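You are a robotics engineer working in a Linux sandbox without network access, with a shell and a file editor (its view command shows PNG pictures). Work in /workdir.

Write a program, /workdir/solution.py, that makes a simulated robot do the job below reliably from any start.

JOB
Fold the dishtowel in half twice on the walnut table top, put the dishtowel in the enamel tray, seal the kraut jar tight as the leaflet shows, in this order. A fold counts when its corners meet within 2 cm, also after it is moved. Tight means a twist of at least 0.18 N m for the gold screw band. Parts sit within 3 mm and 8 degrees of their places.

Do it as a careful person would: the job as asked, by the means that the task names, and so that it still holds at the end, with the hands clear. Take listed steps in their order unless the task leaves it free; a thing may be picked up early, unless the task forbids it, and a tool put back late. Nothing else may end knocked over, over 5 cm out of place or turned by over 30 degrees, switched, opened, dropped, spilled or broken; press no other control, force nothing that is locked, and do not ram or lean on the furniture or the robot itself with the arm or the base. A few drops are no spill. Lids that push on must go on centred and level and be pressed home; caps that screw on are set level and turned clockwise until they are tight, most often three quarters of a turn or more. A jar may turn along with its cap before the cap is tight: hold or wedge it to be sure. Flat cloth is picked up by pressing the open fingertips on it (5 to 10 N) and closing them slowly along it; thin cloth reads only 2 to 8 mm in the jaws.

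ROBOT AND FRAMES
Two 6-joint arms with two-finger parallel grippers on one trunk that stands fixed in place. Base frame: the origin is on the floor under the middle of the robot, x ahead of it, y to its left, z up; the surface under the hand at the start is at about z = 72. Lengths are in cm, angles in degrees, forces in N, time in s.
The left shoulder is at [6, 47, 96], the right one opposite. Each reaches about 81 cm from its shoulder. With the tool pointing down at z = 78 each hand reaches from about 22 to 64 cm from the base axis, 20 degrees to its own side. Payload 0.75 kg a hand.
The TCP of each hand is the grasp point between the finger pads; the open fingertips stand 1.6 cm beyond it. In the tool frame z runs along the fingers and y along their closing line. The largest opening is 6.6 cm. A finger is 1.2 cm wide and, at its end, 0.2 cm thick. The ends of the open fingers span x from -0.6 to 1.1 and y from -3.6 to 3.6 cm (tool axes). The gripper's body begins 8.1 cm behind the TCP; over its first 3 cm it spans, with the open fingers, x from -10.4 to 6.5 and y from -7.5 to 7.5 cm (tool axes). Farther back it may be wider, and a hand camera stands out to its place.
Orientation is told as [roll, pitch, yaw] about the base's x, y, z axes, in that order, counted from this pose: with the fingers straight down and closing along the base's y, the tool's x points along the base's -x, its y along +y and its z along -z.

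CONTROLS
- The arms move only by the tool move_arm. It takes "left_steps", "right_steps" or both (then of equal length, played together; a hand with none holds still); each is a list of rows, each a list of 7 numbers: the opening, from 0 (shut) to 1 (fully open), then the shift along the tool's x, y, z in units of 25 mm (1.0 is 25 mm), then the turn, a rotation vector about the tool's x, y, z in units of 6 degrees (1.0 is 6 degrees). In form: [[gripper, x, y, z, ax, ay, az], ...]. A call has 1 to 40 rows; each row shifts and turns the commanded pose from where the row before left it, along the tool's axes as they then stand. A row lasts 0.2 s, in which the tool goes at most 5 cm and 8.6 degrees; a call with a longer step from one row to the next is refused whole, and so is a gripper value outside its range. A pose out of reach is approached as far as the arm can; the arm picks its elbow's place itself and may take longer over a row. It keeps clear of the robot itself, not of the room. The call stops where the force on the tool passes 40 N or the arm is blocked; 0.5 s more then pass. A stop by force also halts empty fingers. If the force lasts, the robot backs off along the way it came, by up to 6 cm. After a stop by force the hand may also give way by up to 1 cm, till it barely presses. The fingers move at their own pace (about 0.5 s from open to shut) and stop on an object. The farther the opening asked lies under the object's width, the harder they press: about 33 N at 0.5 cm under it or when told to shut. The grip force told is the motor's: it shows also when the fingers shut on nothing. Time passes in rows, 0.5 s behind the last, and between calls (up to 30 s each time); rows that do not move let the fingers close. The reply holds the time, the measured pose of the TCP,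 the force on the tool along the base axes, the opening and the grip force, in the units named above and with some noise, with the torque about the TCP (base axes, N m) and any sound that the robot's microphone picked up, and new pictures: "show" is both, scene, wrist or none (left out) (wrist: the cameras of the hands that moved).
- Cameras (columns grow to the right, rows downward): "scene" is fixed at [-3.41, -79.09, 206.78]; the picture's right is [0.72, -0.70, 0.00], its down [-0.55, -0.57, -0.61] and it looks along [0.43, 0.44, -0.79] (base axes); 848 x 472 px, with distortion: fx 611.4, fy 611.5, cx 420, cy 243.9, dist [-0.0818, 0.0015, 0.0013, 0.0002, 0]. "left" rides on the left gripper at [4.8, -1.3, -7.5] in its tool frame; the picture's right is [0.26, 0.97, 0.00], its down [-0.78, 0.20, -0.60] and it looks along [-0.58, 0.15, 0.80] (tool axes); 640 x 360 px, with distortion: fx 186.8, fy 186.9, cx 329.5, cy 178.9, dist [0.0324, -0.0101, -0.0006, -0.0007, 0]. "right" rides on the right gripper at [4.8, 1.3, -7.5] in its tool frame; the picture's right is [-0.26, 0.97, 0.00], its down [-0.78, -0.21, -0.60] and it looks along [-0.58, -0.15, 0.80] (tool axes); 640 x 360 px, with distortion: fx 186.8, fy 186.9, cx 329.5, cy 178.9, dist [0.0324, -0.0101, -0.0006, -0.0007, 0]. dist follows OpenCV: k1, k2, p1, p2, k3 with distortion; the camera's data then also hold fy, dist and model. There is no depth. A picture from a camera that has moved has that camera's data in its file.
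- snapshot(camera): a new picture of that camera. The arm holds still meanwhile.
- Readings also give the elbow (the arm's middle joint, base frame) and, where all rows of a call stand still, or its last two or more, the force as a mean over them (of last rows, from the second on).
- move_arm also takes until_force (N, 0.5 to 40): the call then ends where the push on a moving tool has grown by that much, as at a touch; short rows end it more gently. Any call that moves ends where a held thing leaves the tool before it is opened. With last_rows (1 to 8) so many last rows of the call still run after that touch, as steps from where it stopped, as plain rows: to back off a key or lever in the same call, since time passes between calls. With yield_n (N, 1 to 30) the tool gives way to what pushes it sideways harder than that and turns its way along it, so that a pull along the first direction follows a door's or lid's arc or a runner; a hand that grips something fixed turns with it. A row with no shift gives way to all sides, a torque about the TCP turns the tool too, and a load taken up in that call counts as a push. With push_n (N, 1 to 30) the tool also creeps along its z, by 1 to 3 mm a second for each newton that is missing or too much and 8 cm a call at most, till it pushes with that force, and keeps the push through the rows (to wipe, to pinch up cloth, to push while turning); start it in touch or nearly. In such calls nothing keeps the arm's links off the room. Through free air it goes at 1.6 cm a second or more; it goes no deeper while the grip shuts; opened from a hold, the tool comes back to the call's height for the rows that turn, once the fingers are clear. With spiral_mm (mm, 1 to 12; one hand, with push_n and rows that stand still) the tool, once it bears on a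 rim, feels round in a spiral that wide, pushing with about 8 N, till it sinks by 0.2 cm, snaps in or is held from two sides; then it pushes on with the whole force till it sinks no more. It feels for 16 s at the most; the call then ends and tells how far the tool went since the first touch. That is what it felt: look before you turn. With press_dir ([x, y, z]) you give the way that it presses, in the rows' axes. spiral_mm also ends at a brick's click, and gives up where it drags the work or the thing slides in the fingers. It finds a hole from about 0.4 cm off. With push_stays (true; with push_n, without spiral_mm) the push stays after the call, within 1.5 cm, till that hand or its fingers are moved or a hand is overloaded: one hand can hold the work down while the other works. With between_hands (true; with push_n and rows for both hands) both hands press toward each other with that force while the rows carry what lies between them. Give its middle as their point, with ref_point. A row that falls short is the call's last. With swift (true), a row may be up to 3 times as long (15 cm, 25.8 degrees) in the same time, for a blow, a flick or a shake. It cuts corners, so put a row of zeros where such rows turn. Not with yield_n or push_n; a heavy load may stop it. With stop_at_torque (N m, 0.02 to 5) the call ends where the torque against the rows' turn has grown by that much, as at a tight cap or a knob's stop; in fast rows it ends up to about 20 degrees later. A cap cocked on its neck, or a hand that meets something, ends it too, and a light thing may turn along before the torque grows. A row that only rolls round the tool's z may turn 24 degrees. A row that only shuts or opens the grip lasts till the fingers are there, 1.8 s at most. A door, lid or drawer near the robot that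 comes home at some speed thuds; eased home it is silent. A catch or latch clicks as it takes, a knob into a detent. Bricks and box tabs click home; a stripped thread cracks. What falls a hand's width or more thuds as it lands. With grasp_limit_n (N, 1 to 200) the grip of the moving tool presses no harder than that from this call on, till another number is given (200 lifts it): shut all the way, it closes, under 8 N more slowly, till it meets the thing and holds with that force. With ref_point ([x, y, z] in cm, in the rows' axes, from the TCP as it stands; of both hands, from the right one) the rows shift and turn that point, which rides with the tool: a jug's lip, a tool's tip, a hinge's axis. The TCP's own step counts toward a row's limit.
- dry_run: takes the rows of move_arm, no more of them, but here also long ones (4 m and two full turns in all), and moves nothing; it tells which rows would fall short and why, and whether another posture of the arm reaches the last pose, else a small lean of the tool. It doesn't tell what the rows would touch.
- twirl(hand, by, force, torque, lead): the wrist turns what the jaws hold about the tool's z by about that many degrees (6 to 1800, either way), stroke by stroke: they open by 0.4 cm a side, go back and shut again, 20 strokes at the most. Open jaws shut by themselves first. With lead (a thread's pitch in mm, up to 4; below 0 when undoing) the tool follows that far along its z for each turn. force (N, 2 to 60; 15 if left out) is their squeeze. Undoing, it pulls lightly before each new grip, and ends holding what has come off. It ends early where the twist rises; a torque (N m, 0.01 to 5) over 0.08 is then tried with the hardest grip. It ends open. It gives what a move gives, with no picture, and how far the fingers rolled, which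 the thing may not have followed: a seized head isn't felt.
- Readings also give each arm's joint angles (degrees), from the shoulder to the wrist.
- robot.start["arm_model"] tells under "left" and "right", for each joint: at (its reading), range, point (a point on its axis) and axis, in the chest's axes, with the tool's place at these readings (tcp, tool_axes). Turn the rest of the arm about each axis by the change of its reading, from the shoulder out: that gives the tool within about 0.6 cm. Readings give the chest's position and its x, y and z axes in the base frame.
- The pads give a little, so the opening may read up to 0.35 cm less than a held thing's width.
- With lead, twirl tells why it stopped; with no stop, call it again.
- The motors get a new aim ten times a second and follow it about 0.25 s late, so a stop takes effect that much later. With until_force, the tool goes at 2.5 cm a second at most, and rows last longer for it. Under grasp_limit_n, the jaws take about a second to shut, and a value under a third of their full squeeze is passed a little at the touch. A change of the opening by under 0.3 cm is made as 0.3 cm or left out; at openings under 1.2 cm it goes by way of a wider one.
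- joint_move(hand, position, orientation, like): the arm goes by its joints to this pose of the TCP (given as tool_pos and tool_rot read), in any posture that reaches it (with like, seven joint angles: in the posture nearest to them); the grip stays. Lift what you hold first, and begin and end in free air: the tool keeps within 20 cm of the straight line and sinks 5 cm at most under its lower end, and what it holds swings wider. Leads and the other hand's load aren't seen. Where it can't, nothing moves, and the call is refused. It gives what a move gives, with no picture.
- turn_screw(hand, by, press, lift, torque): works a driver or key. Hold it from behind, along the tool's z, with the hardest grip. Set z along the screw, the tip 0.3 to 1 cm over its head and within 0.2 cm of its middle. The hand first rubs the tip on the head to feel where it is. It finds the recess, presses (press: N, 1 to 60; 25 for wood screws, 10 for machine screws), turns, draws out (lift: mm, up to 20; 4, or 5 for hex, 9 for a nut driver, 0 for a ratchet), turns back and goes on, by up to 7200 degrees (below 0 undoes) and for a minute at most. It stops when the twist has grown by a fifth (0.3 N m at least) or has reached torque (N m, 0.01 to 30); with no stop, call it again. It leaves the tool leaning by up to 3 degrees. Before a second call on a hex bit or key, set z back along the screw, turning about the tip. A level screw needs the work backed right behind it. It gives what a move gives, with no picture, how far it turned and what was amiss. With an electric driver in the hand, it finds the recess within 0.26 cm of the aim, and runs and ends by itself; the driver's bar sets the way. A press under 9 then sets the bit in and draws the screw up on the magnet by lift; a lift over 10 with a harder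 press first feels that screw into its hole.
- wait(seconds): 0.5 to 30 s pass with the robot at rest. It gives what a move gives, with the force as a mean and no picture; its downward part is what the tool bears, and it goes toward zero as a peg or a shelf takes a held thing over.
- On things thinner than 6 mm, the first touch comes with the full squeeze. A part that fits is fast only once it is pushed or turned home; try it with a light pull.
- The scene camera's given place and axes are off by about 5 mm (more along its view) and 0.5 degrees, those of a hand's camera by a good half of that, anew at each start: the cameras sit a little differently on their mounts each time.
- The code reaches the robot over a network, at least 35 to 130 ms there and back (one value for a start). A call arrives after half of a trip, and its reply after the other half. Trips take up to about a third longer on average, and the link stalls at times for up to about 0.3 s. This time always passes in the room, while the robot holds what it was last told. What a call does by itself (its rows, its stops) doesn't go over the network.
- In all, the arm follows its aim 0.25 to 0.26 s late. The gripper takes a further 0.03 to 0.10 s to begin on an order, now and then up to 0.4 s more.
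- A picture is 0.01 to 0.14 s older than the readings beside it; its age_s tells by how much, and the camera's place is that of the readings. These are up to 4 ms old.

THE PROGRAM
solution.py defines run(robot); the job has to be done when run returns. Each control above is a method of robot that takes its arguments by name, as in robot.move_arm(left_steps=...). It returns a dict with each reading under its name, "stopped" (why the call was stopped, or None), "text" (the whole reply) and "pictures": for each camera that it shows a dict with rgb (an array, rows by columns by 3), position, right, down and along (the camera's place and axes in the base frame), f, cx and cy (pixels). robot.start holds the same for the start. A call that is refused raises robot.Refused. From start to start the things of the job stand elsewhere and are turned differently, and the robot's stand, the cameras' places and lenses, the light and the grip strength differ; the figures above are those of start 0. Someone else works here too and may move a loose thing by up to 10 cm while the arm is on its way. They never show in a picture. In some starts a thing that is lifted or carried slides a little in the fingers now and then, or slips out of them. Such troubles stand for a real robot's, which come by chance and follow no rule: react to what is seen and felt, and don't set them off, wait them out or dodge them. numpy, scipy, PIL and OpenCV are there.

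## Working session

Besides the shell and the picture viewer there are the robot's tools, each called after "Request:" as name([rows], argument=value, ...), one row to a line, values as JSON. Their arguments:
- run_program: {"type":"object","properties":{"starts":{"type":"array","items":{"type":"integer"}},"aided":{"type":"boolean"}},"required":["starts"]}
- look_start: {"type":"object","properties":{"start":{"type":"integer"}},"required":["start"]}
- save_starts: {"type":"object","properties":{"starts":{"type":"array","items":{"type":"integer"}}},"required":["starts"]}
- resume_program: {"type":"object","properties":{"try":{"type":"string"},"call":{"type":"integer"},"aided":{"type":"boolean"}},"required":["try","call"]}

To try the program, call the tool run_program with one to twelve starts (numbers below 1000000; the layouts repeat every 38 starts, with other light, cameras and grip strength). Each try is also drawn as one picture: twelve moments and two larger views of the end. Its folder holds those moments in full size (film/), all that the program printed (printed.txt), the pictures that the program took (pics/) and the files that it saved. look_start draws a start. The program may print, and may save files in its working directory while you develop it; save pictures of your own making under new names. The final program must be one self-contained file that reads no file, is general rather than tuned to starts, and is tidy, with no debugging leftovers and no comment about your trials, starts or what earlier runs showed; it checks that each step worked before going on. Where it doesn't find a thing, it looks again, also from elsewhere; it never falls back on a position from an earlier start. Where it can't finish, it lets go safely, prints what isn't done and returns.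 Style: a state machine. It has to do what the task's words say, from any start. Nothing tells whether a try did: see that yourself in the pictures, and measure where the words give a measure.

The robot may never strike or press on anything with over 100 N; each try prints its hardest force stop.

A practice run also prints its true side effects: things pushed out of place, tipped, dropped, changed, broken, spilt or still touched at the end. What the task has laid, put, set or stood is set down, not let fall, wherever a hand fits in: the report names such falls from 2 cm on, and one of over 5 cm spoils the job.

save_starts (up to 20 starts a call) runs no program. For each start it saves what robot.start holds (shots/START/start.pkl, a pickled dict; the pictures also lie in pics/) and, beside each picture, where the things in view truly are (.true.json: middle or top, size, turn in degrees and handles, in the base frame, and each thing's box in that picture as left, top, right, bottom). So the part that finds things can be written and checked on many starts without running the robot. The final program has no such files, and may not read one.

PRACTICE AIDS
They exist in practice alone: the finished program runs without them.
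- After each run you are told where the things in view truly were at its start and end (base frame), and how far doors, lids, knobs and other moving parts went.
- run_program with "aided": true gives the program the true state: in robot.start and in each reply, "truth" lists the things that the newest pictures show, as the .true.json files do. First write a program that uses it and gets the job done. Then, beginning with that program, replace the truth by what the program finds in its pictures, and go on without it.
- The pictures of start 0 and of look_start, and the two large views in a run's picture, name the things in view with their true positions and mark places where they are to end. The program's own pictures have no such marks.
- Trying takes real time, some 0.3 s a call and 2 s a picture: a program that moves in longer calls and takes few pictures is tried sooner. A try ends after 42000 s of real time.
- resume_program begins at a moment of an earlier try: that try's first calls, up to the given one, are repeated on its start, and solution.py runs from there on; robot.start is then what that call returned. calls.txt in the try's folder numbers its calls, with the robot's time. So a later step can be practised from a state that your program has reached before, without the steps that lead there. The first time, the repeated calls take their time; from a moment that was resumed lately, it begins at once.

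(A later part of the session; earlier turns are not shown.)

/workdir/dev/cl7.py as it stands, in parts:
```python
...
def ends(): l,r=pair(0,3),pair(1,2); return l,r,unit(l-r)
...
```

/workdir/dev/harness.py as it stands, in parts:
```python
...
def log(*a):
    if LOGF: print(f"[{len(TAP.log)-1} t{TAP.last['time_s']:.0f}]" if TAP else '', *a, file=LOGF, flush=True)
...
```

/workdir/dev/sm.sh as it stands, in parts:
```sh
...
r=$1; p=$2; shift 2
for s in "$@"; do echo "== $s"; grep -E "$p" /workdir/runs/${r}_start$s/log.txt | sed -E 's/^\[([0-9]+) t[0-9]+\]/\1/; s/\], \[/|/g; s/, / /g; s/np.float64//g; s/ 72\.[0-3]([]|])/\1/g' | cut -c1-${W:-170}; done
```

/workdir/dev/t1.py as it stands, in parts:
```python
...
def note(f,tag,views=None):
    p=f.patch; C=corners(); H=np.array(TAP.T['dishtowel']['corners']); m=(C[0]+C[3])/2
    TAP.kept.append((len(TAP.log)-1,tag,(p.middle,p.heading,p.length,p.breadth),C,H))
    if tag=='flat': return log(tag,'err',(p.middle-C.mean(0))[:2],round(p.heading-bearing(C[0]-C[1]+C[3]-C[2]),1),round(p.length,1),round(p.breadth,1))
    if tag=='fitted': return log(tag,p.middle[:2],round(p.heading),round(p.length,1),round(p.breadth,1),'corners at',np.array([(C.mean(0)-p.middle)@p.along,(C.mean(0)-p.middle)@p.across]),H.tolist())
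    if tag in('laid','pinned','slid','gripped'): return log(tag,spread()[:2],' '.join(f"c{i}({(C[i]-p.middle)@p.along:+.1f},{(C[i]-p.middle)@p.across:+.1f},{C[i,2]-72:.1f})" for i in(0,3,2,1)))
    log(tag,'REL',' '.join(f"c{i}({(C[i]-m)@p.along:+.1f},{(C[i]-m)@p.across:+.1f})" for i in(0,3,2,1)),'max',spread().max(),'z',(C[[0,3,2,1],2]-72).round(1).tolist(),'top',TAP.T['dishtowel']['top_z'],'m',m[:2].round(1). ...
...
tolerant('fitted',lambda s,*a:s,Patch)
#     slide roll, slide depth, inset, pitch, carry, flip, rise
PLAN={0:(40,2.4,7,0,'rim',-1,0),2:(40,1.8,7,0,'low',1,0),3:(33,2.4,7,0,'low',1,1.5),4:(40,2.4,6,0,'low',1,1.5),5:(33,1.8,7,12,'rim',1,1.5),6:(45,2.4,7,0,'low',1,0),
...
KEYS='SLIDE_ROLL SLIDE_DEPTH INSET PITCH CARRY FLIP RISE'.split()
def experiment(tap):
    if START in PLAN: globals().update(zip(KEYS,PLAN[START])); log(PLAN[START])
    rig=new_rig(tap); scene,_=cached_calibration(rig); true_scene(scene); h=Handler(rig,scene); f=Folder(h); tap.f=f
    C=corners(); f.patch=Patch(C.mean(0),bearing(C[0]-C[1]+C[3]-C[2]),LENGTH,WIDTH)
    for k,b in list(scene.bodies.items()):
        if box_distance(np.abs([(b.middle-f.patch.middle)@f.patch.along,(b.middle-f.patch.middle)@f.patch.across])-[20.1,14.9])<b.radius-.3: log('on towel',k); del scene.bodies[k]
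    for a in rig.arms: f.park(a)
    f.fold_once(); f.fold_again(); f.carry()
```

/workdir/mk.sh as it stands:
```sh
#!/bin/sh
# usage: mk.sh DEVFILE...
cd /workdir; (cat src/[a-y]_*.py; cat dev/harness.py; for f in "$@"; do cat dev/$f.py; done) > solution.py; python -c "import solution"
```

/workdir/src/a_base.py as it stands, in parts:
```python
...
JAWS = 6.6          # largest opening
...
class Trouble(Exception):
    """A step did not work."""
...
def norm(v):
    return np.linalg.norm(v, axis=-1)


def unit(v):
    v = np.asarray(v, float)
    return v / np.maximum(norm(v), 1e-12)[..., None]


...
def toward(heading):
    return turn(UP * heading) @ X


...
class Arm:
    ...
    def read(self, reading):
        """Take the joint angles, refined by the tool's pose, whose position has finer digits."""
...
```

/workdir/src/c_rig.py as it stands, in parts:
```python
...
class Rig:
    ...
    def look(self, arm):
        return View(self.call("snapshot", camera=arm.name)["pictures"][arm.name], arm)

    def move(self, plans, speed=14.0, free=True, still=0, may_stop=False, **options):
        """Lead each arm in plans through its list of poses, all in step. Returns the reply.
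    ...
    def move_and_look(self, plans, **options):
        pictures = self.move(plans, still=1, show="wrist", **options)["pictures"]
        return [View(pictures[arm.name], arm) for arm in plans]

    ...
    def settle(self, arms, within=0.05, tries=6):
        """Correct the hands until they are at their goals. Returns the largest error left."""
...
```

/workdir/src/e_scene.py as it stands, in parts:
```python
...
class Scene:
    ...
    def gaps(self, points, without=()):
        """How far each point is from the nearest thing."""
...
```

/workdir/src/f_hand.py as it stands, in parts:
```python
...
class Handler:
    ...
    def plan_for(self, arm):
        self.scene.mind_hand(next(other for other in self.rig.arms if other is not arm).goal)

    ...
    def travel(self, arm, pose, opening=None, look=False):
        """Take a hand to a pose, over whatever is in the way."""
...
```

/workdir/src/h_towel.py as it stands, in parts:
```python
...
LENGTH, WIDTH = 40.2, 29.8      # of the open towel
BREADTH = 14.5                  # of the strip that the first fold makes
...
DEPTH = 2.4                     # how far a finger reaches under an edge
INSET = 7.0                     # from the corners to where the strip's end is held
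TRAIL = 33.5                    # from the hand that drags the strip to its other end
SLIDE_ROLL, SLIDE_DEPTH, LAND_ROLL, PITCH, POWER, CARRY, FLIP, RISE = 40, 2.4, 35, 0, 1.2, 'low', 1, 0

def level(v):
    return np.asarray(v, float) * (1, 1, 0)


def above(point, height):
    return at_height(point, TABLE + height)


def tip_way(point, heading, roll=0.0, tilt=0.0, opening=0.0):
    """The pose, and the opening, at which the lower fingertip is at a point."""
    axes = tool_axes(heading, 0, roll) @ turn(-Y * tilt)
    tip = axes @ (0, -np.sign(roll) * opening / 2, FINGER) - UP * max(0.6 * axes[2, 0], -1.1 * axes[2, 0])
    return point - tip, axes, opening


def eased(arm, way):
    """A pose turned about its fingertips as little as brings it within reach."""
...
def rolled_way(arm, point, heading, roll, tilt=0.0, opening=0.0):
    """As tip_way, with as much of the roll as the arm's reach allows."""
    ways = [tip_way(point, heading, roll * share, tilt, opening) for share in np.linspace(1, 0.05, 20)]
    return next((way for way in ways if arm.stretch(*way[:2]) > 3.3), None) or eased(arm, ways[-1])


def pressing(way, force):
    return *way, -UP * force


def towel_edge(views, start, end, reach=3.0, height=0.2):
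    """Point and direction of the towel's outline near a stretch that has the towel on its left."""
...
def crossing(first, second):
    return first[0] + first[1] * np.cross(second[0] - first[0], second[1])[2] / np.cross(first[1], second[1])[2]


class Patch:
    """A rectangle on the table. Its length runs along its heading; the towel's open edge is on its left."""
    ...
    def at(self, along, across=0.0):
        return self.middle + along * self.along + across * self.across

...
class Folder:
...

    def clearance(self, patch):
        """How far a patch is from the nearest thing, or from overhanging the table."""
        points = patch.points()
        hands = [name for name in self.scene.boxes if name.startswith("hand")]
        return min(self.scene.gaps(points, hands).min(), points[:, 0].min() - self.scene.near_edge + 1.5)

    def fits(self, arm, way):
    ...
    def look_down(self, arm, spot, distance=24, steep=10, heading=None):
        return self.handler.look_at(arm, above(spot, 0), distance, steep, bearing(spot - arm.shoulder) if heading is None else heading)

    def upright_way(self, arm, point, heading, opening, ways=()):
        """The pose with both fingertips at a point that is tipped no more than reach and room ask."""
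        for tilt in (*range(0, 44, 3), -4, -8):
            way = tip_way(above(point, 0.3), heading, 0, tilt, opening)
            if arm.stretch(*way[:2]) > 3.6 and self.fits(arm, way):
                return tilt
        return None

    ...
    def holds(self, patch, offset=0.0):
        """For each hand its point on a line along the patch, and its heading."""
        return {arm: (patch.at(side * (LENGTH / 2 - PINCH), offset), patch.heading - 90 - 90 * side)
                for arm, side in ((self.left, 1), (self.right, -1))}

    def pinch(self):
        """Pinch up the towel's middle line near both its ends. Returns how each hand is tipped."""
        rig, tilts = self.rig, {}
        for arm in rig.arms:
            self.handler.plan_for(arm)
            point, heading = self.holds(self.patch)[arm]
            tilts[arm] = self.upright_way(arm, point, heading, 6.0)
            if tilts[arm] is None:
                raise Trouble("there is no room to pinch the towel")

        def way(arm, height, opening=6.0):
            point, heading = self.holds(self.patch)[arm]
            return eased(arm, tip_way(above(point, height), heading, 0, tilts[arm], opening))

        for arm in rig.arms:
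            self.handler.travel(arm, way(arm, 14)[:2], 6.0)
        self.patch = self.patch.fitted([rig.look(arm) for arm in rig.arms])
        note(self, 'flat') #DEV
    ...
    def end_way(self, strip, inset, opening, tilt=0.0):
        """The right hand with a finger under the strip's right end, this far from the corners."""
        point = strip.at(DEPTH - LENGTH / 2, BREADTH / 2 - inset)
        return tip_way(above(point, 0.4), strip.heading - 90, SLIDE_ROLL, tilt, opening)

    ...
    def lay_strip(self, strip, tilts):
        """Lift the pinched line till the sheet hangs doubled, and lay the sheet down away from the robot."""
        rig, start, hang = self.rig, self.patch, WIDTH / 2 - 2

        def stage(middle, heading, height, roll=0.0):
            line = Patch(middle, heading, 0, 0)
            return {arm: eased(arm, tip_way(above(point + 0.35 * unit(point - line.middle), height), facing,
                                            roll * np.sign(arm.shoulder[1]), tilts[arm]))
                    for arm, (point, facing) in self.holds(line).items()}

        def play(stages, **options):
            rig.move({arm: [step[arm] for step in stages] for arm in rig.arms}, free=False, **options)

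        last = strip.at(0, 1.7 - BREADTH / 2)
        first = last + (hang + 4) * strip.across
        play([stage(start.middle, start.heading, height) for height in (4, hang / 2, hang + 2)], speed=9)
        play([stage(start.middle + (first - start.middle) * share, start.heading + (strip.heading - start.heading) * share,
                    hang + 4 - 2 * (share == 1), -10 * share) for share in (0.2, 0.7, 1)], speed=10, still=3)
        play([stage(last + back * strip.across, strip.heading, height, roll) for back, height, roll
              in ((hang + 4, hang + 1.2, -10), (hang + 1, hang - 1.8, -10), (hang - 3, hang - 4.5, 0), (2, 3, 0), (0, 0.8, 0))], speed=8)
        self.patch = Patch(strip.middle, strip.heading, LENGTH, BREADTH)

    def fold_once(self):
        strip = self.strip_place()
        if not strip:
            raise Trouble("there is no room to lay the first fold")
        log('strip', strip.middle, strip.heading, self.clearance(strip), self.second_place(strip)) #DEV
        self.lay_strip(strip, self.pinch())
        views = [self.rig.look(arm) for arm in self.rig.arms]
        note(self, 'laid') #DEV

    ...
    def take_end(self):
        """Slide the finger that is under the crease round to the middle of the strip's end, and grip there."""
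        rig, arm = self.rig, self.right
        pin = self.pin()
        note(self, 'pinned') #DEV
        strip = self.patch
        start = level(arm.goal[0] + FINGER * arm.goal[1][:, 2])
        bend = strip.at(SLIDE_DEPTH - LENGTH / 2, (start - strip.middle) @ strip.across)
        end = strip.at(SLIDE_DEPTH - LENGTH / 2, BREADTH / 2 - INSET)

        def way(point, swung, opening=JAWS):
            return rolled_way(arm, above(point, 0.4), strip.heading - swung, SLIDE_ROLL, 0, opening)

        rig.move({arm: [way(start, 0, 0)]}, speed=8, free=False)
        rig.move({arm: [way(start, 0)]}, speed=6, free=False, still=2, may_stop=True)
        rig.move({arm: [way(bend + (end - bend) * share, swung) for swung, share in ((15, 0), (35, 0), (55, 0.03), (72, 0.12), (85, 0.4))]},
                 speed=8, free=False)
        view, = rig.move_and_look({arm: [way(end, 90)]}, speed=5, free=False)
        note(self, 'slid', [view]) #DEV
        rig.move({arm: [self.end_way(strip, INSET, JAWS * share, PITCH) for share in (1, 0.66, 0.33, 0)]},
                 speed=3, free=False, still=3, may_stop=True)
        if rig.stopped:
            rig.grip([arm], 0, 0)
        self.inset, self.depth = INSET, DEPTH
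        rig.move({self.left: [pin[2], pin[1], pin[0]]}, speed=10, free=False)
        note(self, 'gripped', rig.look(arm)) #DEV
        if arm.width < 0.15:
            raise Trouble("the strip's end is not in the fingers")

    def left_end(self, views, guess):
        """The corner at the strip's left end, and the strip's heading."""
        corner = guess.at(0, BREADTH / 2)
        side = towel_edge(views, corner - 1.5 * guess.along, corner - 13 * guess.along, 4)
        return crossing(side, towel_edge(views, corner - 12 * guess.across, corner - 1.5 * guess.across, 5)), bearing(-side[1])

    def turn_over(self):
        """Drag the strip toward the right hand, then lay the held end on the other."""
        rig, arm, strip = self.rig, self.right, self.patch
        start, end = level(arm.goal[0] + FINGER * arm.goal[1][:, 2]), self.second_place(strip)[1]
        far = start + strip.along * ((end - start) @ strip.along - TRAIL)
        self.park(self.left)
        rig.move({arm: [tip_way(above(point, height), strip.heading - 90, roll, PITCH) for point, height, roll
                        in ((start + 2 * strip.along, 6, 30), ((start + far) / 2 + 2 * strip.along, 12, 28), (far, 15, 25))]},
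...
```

```bash
cd /workdir; python3 - <<'E'
import re
s=open('src/h_towel.py').read()
s=s.replace("SLIDE_ROLL, SLIDE_DEPTH, LAND_ROLL, PITCH, POWER, CARRY, FLIP, RISE = 40, 2.4, 35, 0, 1.2, 'low', 1, 0",
"SLIDE_ROLL, SLIDE_DEPTH, LAND_ROLL, PITCH, POWER, CARRY, FLIP, RISE, RETREAT, ENTRY = 40, 1.8, 35, 0, 1.2, 'rim', 1, 1.5, 0, 0")
s=s.replace('''    def pinch(self):
        """Pinch up the towel's middle line near both its ends. Returns how each hand is tipped."""
        rig, tilts = self.rig, {}
        for arm in rig.arms:
            self.handler.plan_for(arm)
            point, heading = self.holds(self.patch)[arm]
            tilts[arm] = self.upright_way(arm, point, heading, 6.0)
            if tilts[arm] is None:
                raise Trouble("there is no room to pinch the towel")
''','''    def tilts(self, patch, offset=0.0, opening=6.0):
        """How each hand has to be tipped to stand on a line along the patch; or None."""
        self.scene.forget_hand()
        tilts = {arm: self.upright_way(arm, *hold, opening) for arm, hold in self.holds(patch, offset).items()}
        return None if None in tilts.values() else tilts

    def draw_near(self):
        """Pull the towel by its near edge to where both hands can stand upright on its middle line."""
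        rig, start, edge, options = self.rig, self.patch, WIDTH / 2 - 4, []
        for back, aside in itertools.product(range(0, 15, 2), range(-6, 7, 2)):
            goal = Patch(start.middle + (-back, aside, 0), start.heading, LENGTH, WIDTH)
            way = Patch((start.middle + goal.middle) / 2, start.heading, LENGTH, WIDTH)
            if abs(aside) <= back and (not back or (self.clearance(goal, 3) > 0.3 and self.clearance(way, 3) > 0)):
                if (tilts := self.tilts(goal)) and (not back or (self.tilts(start, edge, 3) and self.tilts(goal, edge, 3))):
                    options.append((max(map(abs, tilts.values())) + 3 * bool(back) + 0.2 * (back + abs(aside)), goal))
        if not options:
            raise Trouble("there is no room to pinch the towel")
        goal = min(options, key=lambda option: option[0])[1]
        log('draw', goal.middle - start.middle, list(self.tilts(goal).values())) #DEV
        if norm(goal.middle - start.middle) > 1:
            first, last = ({arm: [eased(arm, tip_way(above(point, height), heading, 0, self.tilts(patch, edge, 3)[arm], 3)) for height in (7, 0.3)]
                            for arm, (point, heading) in self.holds(patch, edge).items()} for patch in (start, goal))
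            for arm in rig.arms:
                self.handler.travel(arm, first[arm][0][:2], 3)
            rig.move({arm: [first[arm][1], pressing(first[arm][1], 6), pressing(last[arm][1], 6), last[arm][1], last[arm][0]] for arm in rig.arms},
                     speed=6, free=False)
            self.patch = goal

    def pinch(self):
        """Pinch up the towel's middle line near both its ends. Returns how each hand is tipped."""
        rig, tilts = self.rig, self.tilts(self.patch)
''')
s=s.replace('''    def clearance(self, patch):
        """How far a patch is from the nearest thing, or from overhanging the table."""
        points = patch.points()
        hands = [name for name in self.scene.boxes if name.startswith("hand")]
        return min(self.scene.gaps(points, hands).min(), points[:, 0].min() - self.scene.near_edge + 1.5)
''','''    def clearance(self, patch, overhang=1.5):
        """How far a patch is from the nearest thing, or from hanging over the table's edge."""
        points = patch.points()
        self.scene.forget_hand()
        return min(self.scene.gaps(points).min(), points[:, 0].min() - self.scene.near_edge + overhang)
''')
s=s.replace('''        last = strip.at(0, 1.7 - BREADTH / 2)
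        first = last + (hang + 4) * strip.across
''','''        last = strip.at(0, 1.7 - BREADTH / 2)
        steps = [(hang + 4, hang + 1.2, -10), (hang + 1, hang - 1.8, -10)]
        beyond = self.scene.near_edge - 3.2 - 15 * abs(strip.along[0])
        if 19.5 < beyond and last[0] - beyond < hang + 12:
            steps = [(last[0] - beyond, hang + 1.2, -10), (last[0] - beyond, hang - 2.5, -10)]
        log('lay', steps[1]) #DEV
        first = last + steps[0][0] * strip.across
''')
s=s.replace('''              in ((hang + 4, hang + 1.2, -10), (hang + 1, hang - 1.8, -10), (hang - 3, hang - 4.5, 0), (2, 3, 0), (0, 0.8, 0))], speed=8)''',
'''              in (*steps, (hang - 3, hang - 4.5, 0), (2, 3, 0), (0, 0.8, 0))], speed=8)''')
s=s.replace('''    def fold_once(self):
        strip =''','''    def fold_once(self):
        self.draw_near()
        strip =''')
a=s.index("        bend = strip.at(SLIDE_DEPTH"); b=s.index("        note(self, 'slid'")
s=s[:a]+'''        end = strip.at(SLIDE_DEPTH - LENGTH / 2, BREADTH / 2 - INSET)

        def way(point, swung, opening=JAWS, height=0.4, roll=SLIDE_ROLL):
            return rolled_way(arm, above(point, height), strip.heading - swung, roll, 0, opening)

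        rig.move({arm: [way(start, 0, 0)]}, speed=8, free=False)
        rig.move({arm: [way(start, 0)]}, speed=6, free=False, still=2, may_stop=True)
        if ENTRY:
            rig.move({arm: [way(start - 4 * strip.across, 0, height=0.6), way(start - 4 * strip.across, 0, height=6, roll=20)]}, speed=8, free=False)
            corner = strip.at(-LENGTH / 2, -BREADTH / 2)
            views = [self.look_down(arm, corner + 3 * strip.along + 3 * strip.across, 17, 5, strip.heading - ENTRY)]
            crease = towel_edge(views, corner + 1.5 * strip.along, corner + 11 * strip.along, 3, 0.6)
            short = towel_edge(views, corner + 12 * strip.across, corner + 1.5 * strip.across, 3, 0.3)
            found = crossing(crease, short)
            log('corner', (found - corner) @ strip.along, (found - corner) @ strip.across) #DEV
            note(self, 'released', views) #DEV
            bend = found + SLIDE_DEPTH * strip.along + 1.8 * strip.across
            end += strip.along * ((found - corner) @ strip.along)
            outside = bend - 3.2 / np.cos(np.radians(ENTRY)) * toward(strip.heading + 90 - ENTRY)
            self.handler.travel(arm, way(outside, ENTRY, height=3, roll=34)[:2], JAWS)
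            rig.move({arm: [way(outside, ENTRY, height=0.3, roll=34)]}, speed=4, still=1)
            rig.settle([arm], 0.1, 3)
            rig.move({arm: [way(bend, ENTRY, height=0.3, roll=34)]}, speed=4, free=False, still=1, may_stop=True)
            swings = [(swung, share) for swung, share in ((35, 0), (55, 0.05), (72, 0.15), (85, 0.4)) if swung > ENTRY]
        else:
            start -= RETREAT * strip.across
            bend = strip.at(SLIDE_DEPTH - LENGTH / 2, (start - strip.middle) @ strip.across)
            rig.move({arm: [way(start, 0), way(bend, 5)]}, speed=5, free=False, still=1)
            swings = (15, 0), (35, 0), (55, 0.05), (72, 0.15), (85, 0.4)
        note(self, 'before', [rig.look(arm), rig.look(self.left)]) #DEV
        rig.move({arm: [way(bend + (end - bend) * share, swung) for swung, share in swings[:-1]]}, speed=8, free=False)
        note(self, 'spun', [rig.look(arm), rig.look(self.left)]) #DEV
        view, = rig.move_and_look({arm: [way(bend + (end - bend) * 0.4, 85), way(end, 90)]}, speed=5, free=False)
'''+s[b:]
s=s.replace('''        rig.move({arm: [self.end_way(strip, INSET, JAWS * share, PITCH) for share in (1, 0.66, 0.33, 0)]},''',
'''        rig.move({arm: [way(end + (DEPTH - SLIDE_DEPTH) * strip.along, 90, JAWS * share) for share in (1, 0.66, 0.33, 0)]},''')
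open('src/h_towel.py','w').write(s)
s=open('src/e_scene.py').read()
s=s.rstrip('\n')+'''

    def forget_hand(self):
        self.boxes = {name: box for name, box in self.boxes.items() if not name.startswith("hand")}
'''
open('src/e_scene.py','w').write(s)
s=open('dev/t1.py').read()
a=s.index("#     slide roll"); b=s.index("def experiment")
s=s[:a]+'''PLAN={0:(1.8,1.0,0),2:(1.8,0,20),3:(1.8,1.0,0),4:(1.8,0,45),5:(1.5,0,0),6:(1.8,0,45),7:(1.8,0,20),8:(1.5,0,0),11:(1.8,1.0,0),13:(1.8,0,45),14:(1.8,0,20),44:(1.5,1.0,0)}
KEYS='SLIDE_DEPTH RETREAT ENTRY'.split()
'''+s[b:]
s=s.replace("if tag in('laid','pinned','slid','gripped')","if tag in('laid','pinned','slid','gripped','released','before','spun')")
open('dev/t1.py','w').write(s)
E
./mk.sh t1; cat dev/mockt.py; cat dev/both.sh
```

```text
import sys; sys.argv,arg=sys.argv[:1],sys.argv[1]
from mock import *
exec(open('/workdir/dev/mockd.py').read().split('from mock import *')[1].split('def setT')[0].replace("        sc=Scene()","            if s.scene:\n                rm=s.scene.gaps(hand_points(round(a.width,1))[0]@a.command[1].T+a.command[0],[k for k in s.scene.boxes if k[:4]=='hand']).min()\n                if rm<s.things[0]: s.things=(float(round(rm,1)),len(S.TAP.log),a.name[0])\n        sc=Scene()"))
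S.note=lambda f,tag,v=None:S.log(tag)
S.true_right=lambda f,c:c; S.true_left=lambda f,c,h:c
Patch.fitted=lambda s,*a:s
Folder.left_end=lambda s,v,g:(g.at(0,BREADTH/2),g.heading)
if len(sys.orig_argv)>3: S.PLAN={}
D={k:getattr(S,k) for k in S.KEYS}
for n in eval(arg):
    vars(S).update(D)
    F=setup(n%38); S.START=n; S.LOGF=open(f'/tmp/mock{n}.txt','w'); S.TAP=S.Tap(F); F.near=F.low=F.things=(99,); t0=time.time()
    try: S.experiment(S.TAP); o='ok'
    except Exception as e: S.log(traceback.format_exc()); o=str(e)[:45]
    S.LOGF.close(); L=open(f'/tmp/mock{n}.txt').read(); g=lambda k:' '.join(l.split(k,1)[1].strip()[:m] for l in L.split('\n') if '] '+k in l for m in [{'strip':24}.get(k,99)])
    print(n,o,'t%.0f cpu%.0f'%(F.t,time.time()-t0),'gap',F.minroom,'near',F.near[0],'things',F.things,'bad',len(F.bad),F.bad[0][:2] if F.bad else '','|',g('strip'),'| pin',g('pin '),'| roll',g('landing').split(' ')[-1],'| shove',g('shove'),g('on towel'),g('tray'),flush=True)
cd /workdir/dev; export OMP_NUM_THREADS=1; python3 $1 "range(0,19)" d > /tmp/o1 2>&1 & python3 $1 "range(19,38)" d > /tmp/o2 2>&1; wait; cat /tmp/o1 /tmp/o2
```

```bash
cd /workdir; python3 - <<'E'
s=open('dev/mockt.py').read()
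s=s.replace("Patch.fitted=lambda","S.towel_edge=lambda v,a,b,*k:(level(a),unit(level(b-a)))\nPatch.fitted=lambda")
s=s.replace("'|',g('strip')","'| draw',g('draw'),'|',g('strip')")
open('dev/mockt.py','w').write(s)
E
time bash dev/both.sh mockt.py | cut -c1-210 | sed 's/np.float64//g; s/  */ /g'; cd dev; OMP_NUM_THREADS=1 python3 mockt.py "[2,4,6,7,13,14]" | cut -c1-100
```

```text
0 ok t130 cpu3 gap (2.7, 22) near 21.5 things (0.5, 60, 'r') bad 0 | draw [-2. 0. 0.] [0, 0] | [38.5 -5.78 0. ] 90 2 | pin 0 38 | roll 32 | shove [ 0.91 -0.41 0. ] 5
1 ok t132 cpu2 gap (2.7, 22) near 20.0 things (0.6, 28, 'r') bad 0 | draw [-2. 0. 0.] [0, 0] | [37. -5.78 0. ] 90 1 | pin 0 38 | roll 35 | shove chamber [ 1. -0.05 0. ] 15
2 ok t129 cpu3 gap (2.7, 19) near 21.5 things (-0.2, 29, 'r') bad 0 | draw [0. 0. 0.] [0, 0] | [35.5 -9.05 0. ] 90 3 | pin 0 38 | roll 35 | shove [0.96 0.29 0. ] 32
3 ok t122 cpu3 gap (2.7, 19) near 25.2 things (0.8, 55, 'r') bad 0 | draw [0. 0. 0.] [0, 0] | [34. 4.23 0. ] 90 3 | pin 0 38 | roll 14 | shove [ 0.99 -0.1 0. ] 32
4 ok t129 cpu4 gap (2.7, 19) near 22.8 things (0.7, 25, 'r') bad 0 | draw [0. 0. 0.] [0, 0] | [34. -1.77 0. ] 90 3 | pin 0 38 | roll 29 | shove [1. 0.02 0. ] 32
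5 ok t126 cpu4 gap (2.7, 19) near 22.8 things (0.5, 25, 'r') bad 0 | draw [0. 0. 0.] [0, 0] | [34. -2.88 0. ] 90 2 | pin 0 38 | roll 32 | shove [ 1. -0.07 0. ] 25
6 ok t144 cpu4 gap (2.7, 19) near 20.1 things (-0.0, 29, 'r') bad 0 | draw [0. 0. 0.] [0, 0] | [35.5 -5.62 0. ] 90 4 | pin 0 38 | roll 35 | shove [0.07 6. 0. ] 0.0 [0, 0] [0.98 0.19 0. ] 32
7 ok t133 cpu3 gap (2.7, 19) near 23.7 things (0.4, 55, 'r') bad 0 | draw [0. 0. 0.] [0, 0] | [32.5 -2.48 0. ] 90 1 | pin 0 38 | roll 35 | shove [ 0.89 -0.45 0. ] 32
8 ok t137 cpu4 gap (2.7, 22) near 21.2 things (0.9, 28, 'r') bad 0 | draw [-6. 0. 0.] [0, 0] | [ 35.5 -11.67 0. ] 9 | pin 0 38 | roll 35 | shove [0.99 0.12 0. ] 25
9 ok t128 cpu7 gap (2.7, 19) near 21.4 things (0.0, 29, 'r') bad 0 | draw [0. 0. 0.] [0, 0] | [35.5 -4.77 0. ] 90 4 | pin 0 38 | roll 35 | shove bung [0.94 0.34 0. ] 25
10 ok t139 cpu5 gap (2.7, 22) near 21.4 things (0.4, 58, 'r') bad 0 | draw [-4. -2. 0.] [0, 0] | [ 35.5 -11.78 0. ] 9 | pin 0 38 | roll 35 | shove [0.91 0.41 0. ] 32
11 ok t130 cpu4 gap (2.7, 19) near 22.9 things (0.6, 29, 'r') bad 0 | draw [0. 0. 0.] [0, 0] | [34. -9.78 0. ] 90 4 | pin 0 38 | roll 35 | shove [0.9 0.44 0. ] 32
12 ok t120 cpu4 gap (2.7, 19) near 22.2 things (0.8, 57, 'r') bad 0 | draw [0. 0. 0.] [0, 0] | [31. 6.22 0. ] 90 2 | pin 0 38 | roll 5 | shove [ 0.87 -0.5 0. ] 32
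13 ok t158 cpu5 gap (2.7, 19) near 20.6 things (-0.1, 29, 'r') bad 0 | draw [0. 0. 0.] [0, 0] | [31. -4.78 0. ] 98 2 | pin 2 30 | roll 32 | shove [-0.38 2.98 0. ] 0.0 [0, 0] [ 0.98 -0.17 0. ] 32
14 ok t127 cpu4 gap (2.7, 19) near 22.9 things (0.3, 20, 'r') bad 0 | draw [0. 0. 0.] [0, 0] | [34. -4.2 0. ] 90 3.25 | pin 0 38 | roll 35 | shove [ 0.89 -0.45 0. ] 32
15 there is no room to lay the first fold t16 cpu1 gap (8.6, 5) near 25.4 things (5.0, 5, 'l') bad 0 | draw [-6. 0. 0.] [0, 0] | | pin | roll | shove 
16 ok t129 cpu5 gap (2.7, 19) near 22.8 things (0.5, 55, 'r') bad 0 | draw [0. 0. 0.] [0, 0] | [34. -1.1 0. ] 90 2.52 | pin 0 38 | roll 29 | shove [1. 0. 0.] 32
17 ok t129 cpu4 gap (2.7, 19) near 22.9 things (0.9, 55, 'r') bad 0 | draw [0. 0. 0.] [0, 0] | [34. 0.4 0. ] 90 0.92 | pin 0 38 | roll 23 | shove [1. 0. 0.] 32
18 ok t131 cpu5 gap (2.7, 22) near 21.5 things (0.5, 25, 'r') bad 0 | draw [-2. -2. 0.] [0, 0] | [38.5 -4.5 0. ] 90 2.75 | pin 0 38 | roll 29 | shove [ 0.93 -0.36 0. ] 15
19 ok t140 cpu3 gap (2.7, 19) near 25.2 things (-0.3, 29, 'r') bad 0 | draw [0. 0. 0.] [0, 0] | [34. 3.23 0. ] 90 0 | pin 0 38 | roll 14 | shove [0.1 8. 0. ] 0.0 [0, 0] [ 0.92 -0.39 0. ] 32
20 ok t137 cpu3 gap (2.7, 19) near 23.7 things (-0.1, 29, 'r') bad 0 | draw [0. 0. 0.] [0, 0] | [32.5 8.22 0. ] 90 1 | pin 0 38 | roll 5 | shove [0.05 4. 0. ] 0.0 [0, 0] [ 0.96 -0.28 0. ] 32
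21 there is no room to lay the first fold t6 cpu1 gap (9,) near 99 things (12.0, 1, 'l') bad 0 | draw [0. 0. 0.] [0, 0] | | pin | roll | shove 
22 ok t147 cpu3 gap (2.7, 22) near 21.7 things (-0.4, 32, 'r') bad 0 | draw [-2. 0. 0.] [0, 0] | [38.5 -2.78 0. ] 90 2 | pin 0 38 | roll 23 | shove [0.1 8. 0. ] 0.0 [0, 0] bung [ 0.98 -0.19 0. ] 32
23 ok t144 cpu3 gap (2.7, 19) near 22.9 things (-0.2, 29, 'r') bad 0 | draw [0. 0. 0.] [0, 0] | [34. -0.18 0. ] 90 2 | pin 0 38 | roll 26 | shove [0.09 7. 0. ] 0.0 [0, 0] [0.99 0.12 0. ] 32
24 ok t139 cpu3 gap (2.7, 19) near 21.4 things (-0.1, 29, 'r') bad 0 | draw [0. 0. 0.] [0, 0] | [38.5 0.23 0. ] 90 2 | pin 0 38 | roll 17 | shove [0.1 8. 0. ] 0.0 [0, 0] [1. 0. 0.] 32
25 ok t135 cpu3 gap (2.7, 19) near 23.6 things (0.4, 25, 'r') bad 0 | draw [0. 0. 0.] [0, 0] | [32.5 -3.68 0. ] 90 1 | pin 0 38 | roll 35 | shove [ 0.98 -0.17 0. ] 32
26 ok t142 cpu3 gap (2.8, 19) near 23.2 things (-0.1, 29, 'r') bad 0 | draw [0. 0. 0.] [3, 0] | [40. -7.78 0. ] 90 0 | pin 0 38 | roll 35 | shove [0.09 7. 0. ] 0.0 [0, 0] [1. 0.03 0. ] 32
27 ok t130 cpu4 gap (2.7, 19) near 21.4 things (0.9, 55, 'r') bad 0 | draw [0. 0. 0.] [3, 0] | [35.5 -9.78 0. ] 90 4 | pin 0 38 | roll 35 | shove [0.93 0.36 0. ] 25
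28 ok t131 cpu4 gap (2.7, 22) near 21.8 things (0.2, 12, 'l') bad 0 | draw [-2. 0. 0.] [0, 0] | [38.5 -6.78 0. ] 90 2 | pin 0 38 | roll 35 | shove [ 0.87 -0.5 0. ] 15
29 ok t132 cpu4 gap (2.7, 19) near 22.2 things (0.6, 28, 'r') bad 0 | draw [0. 0. 0.] [0, 0] | [31. 5.22 0. ] 90 2 | pin 0 38 | roll 14 | shove bung chamber [ 0.98 -0.17 0. ] 32
30 ok t154 cpu4 gap (2.7, 19) near 23.7 things (-0.4, 29, 'r') bad 0 | draw [0. 0. 0.] [0, 0] | [32.5 3.23 0. ] 90 0 | pin 0 38 | roll 17 | shove [0.1 8. 0. ] 0.0 [0, 0] [ 0.95 -0.31 0. ] 32
31 ok t144 cpu3 gap (2.7, 22) near 21.3 things (0.2, 28, 'r') bad 0 | draw [-4. 0. 0.] [0, 0] | [32.5 -7.18 0. ] 82 2 | pin 0 38 | roll 35 | shove bell [ 0.95 -0.33 0. ] 32
32 ok t128 cpu4 gap (2.7, 19) near 22.8 things (0.4, 25, 'r') bad 0 | draw [0. 0. 0.] [3, 0] | [ 34. -11.78 0. ] 9 | pin 0 38 | roll 35 | shove bung [ 0.91 -0.42 0. ] 32
33 ok t127 cpu4 gap (2.7, 19) near 22.9 things (-0.3, 20, 'r') bad 0 | draw [0. 0. 0.] [0, 0] | [34. -3.53 0. ] 90 3 | pin 0 38 | roll 35 | shove [ 0.92 -0.39 0. ] 15
34 ok t133 cpu4 gap (2.8, 22) near 21.6 things (0.4, 58, 'r') bad 0 | draw [-4. 2. 0.] [0, 0] | [ 38.5 -11.78 0. ] 9 | pin 0 38 | roll 32 | shove [ 0.96 -0.28 0. ] 15
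35 ok t143 cpu4 gap (2.7, 19) near 22.5 things (-0.3, 29, 'r') bad 0 | draw [0. 0. 0.] [0, 0] | [40. -8.4 0. ] 82 2.42 | pin 0 38 | roll 35 | shove [1.06 6.92 0. ] 0.0 [0, 0] [0.98 0.17 0. ] 32
36 ok t127 cpu6 gap (2.7, 19) near 22.9 things (1.0, 55, 'r') bad 0 | draw [0. 0. 0.] [0, 0] | [34. -3.7 0. ] 90 3.25 | pin 0 38 | roll 35 | shove [1. 0.05 0. ] 25
37 ok t120 cpu4 gap (2.7, 19) near 23.8 things (0.9, 55, 'r') bad 0 | draw [0. 0. 0.] [0, 0] | [32.5 6.22 0. ] 90 0 | pin 0 38 | roll 11 | shove bung [0.99 0.12 0. ] 25
2 ok t136 cpu5 gap (2.7, 19) near 21.5 things (-0.2, 33, 'r') bad 0  | draw [0. 0. 0.] [0, 0] | [35.
4 ok t136 cpu5 gap (2.7, 19) near 22.8 things (-0.1, 25, 'r') bad 0  | draw [0. 0. 0.] [0, 0] | [34.
6 ok t151 cpu5 gap (2.7, 19) near 20.1 things (-0.1, 25, 'r') bad 0  | draw [0. 0. 0.] [0, 0] | [35.
7 ok t140 cpu5 gap (2.7, 19) near 23.7 things (-0.4, 25, 'r') bad 0  | draw [0. 0. 0.] [0, 0] | [32.
13 ok t165 cpu5 gap (2.7, 19) near 20.6 things (-0.1, 33, 'r') bad 0  | draw [0. 0. 0.] [0, 0] | [31
14 ok t134 cpu4 gap (2.7, 19) near 22.9 things (-0.4, 25, 'r') bad 0  | draw [0. 0. 0.] [0, 0] | [34
real	1m14.084s
user	2m21.471s
sys	0m0.263s
```

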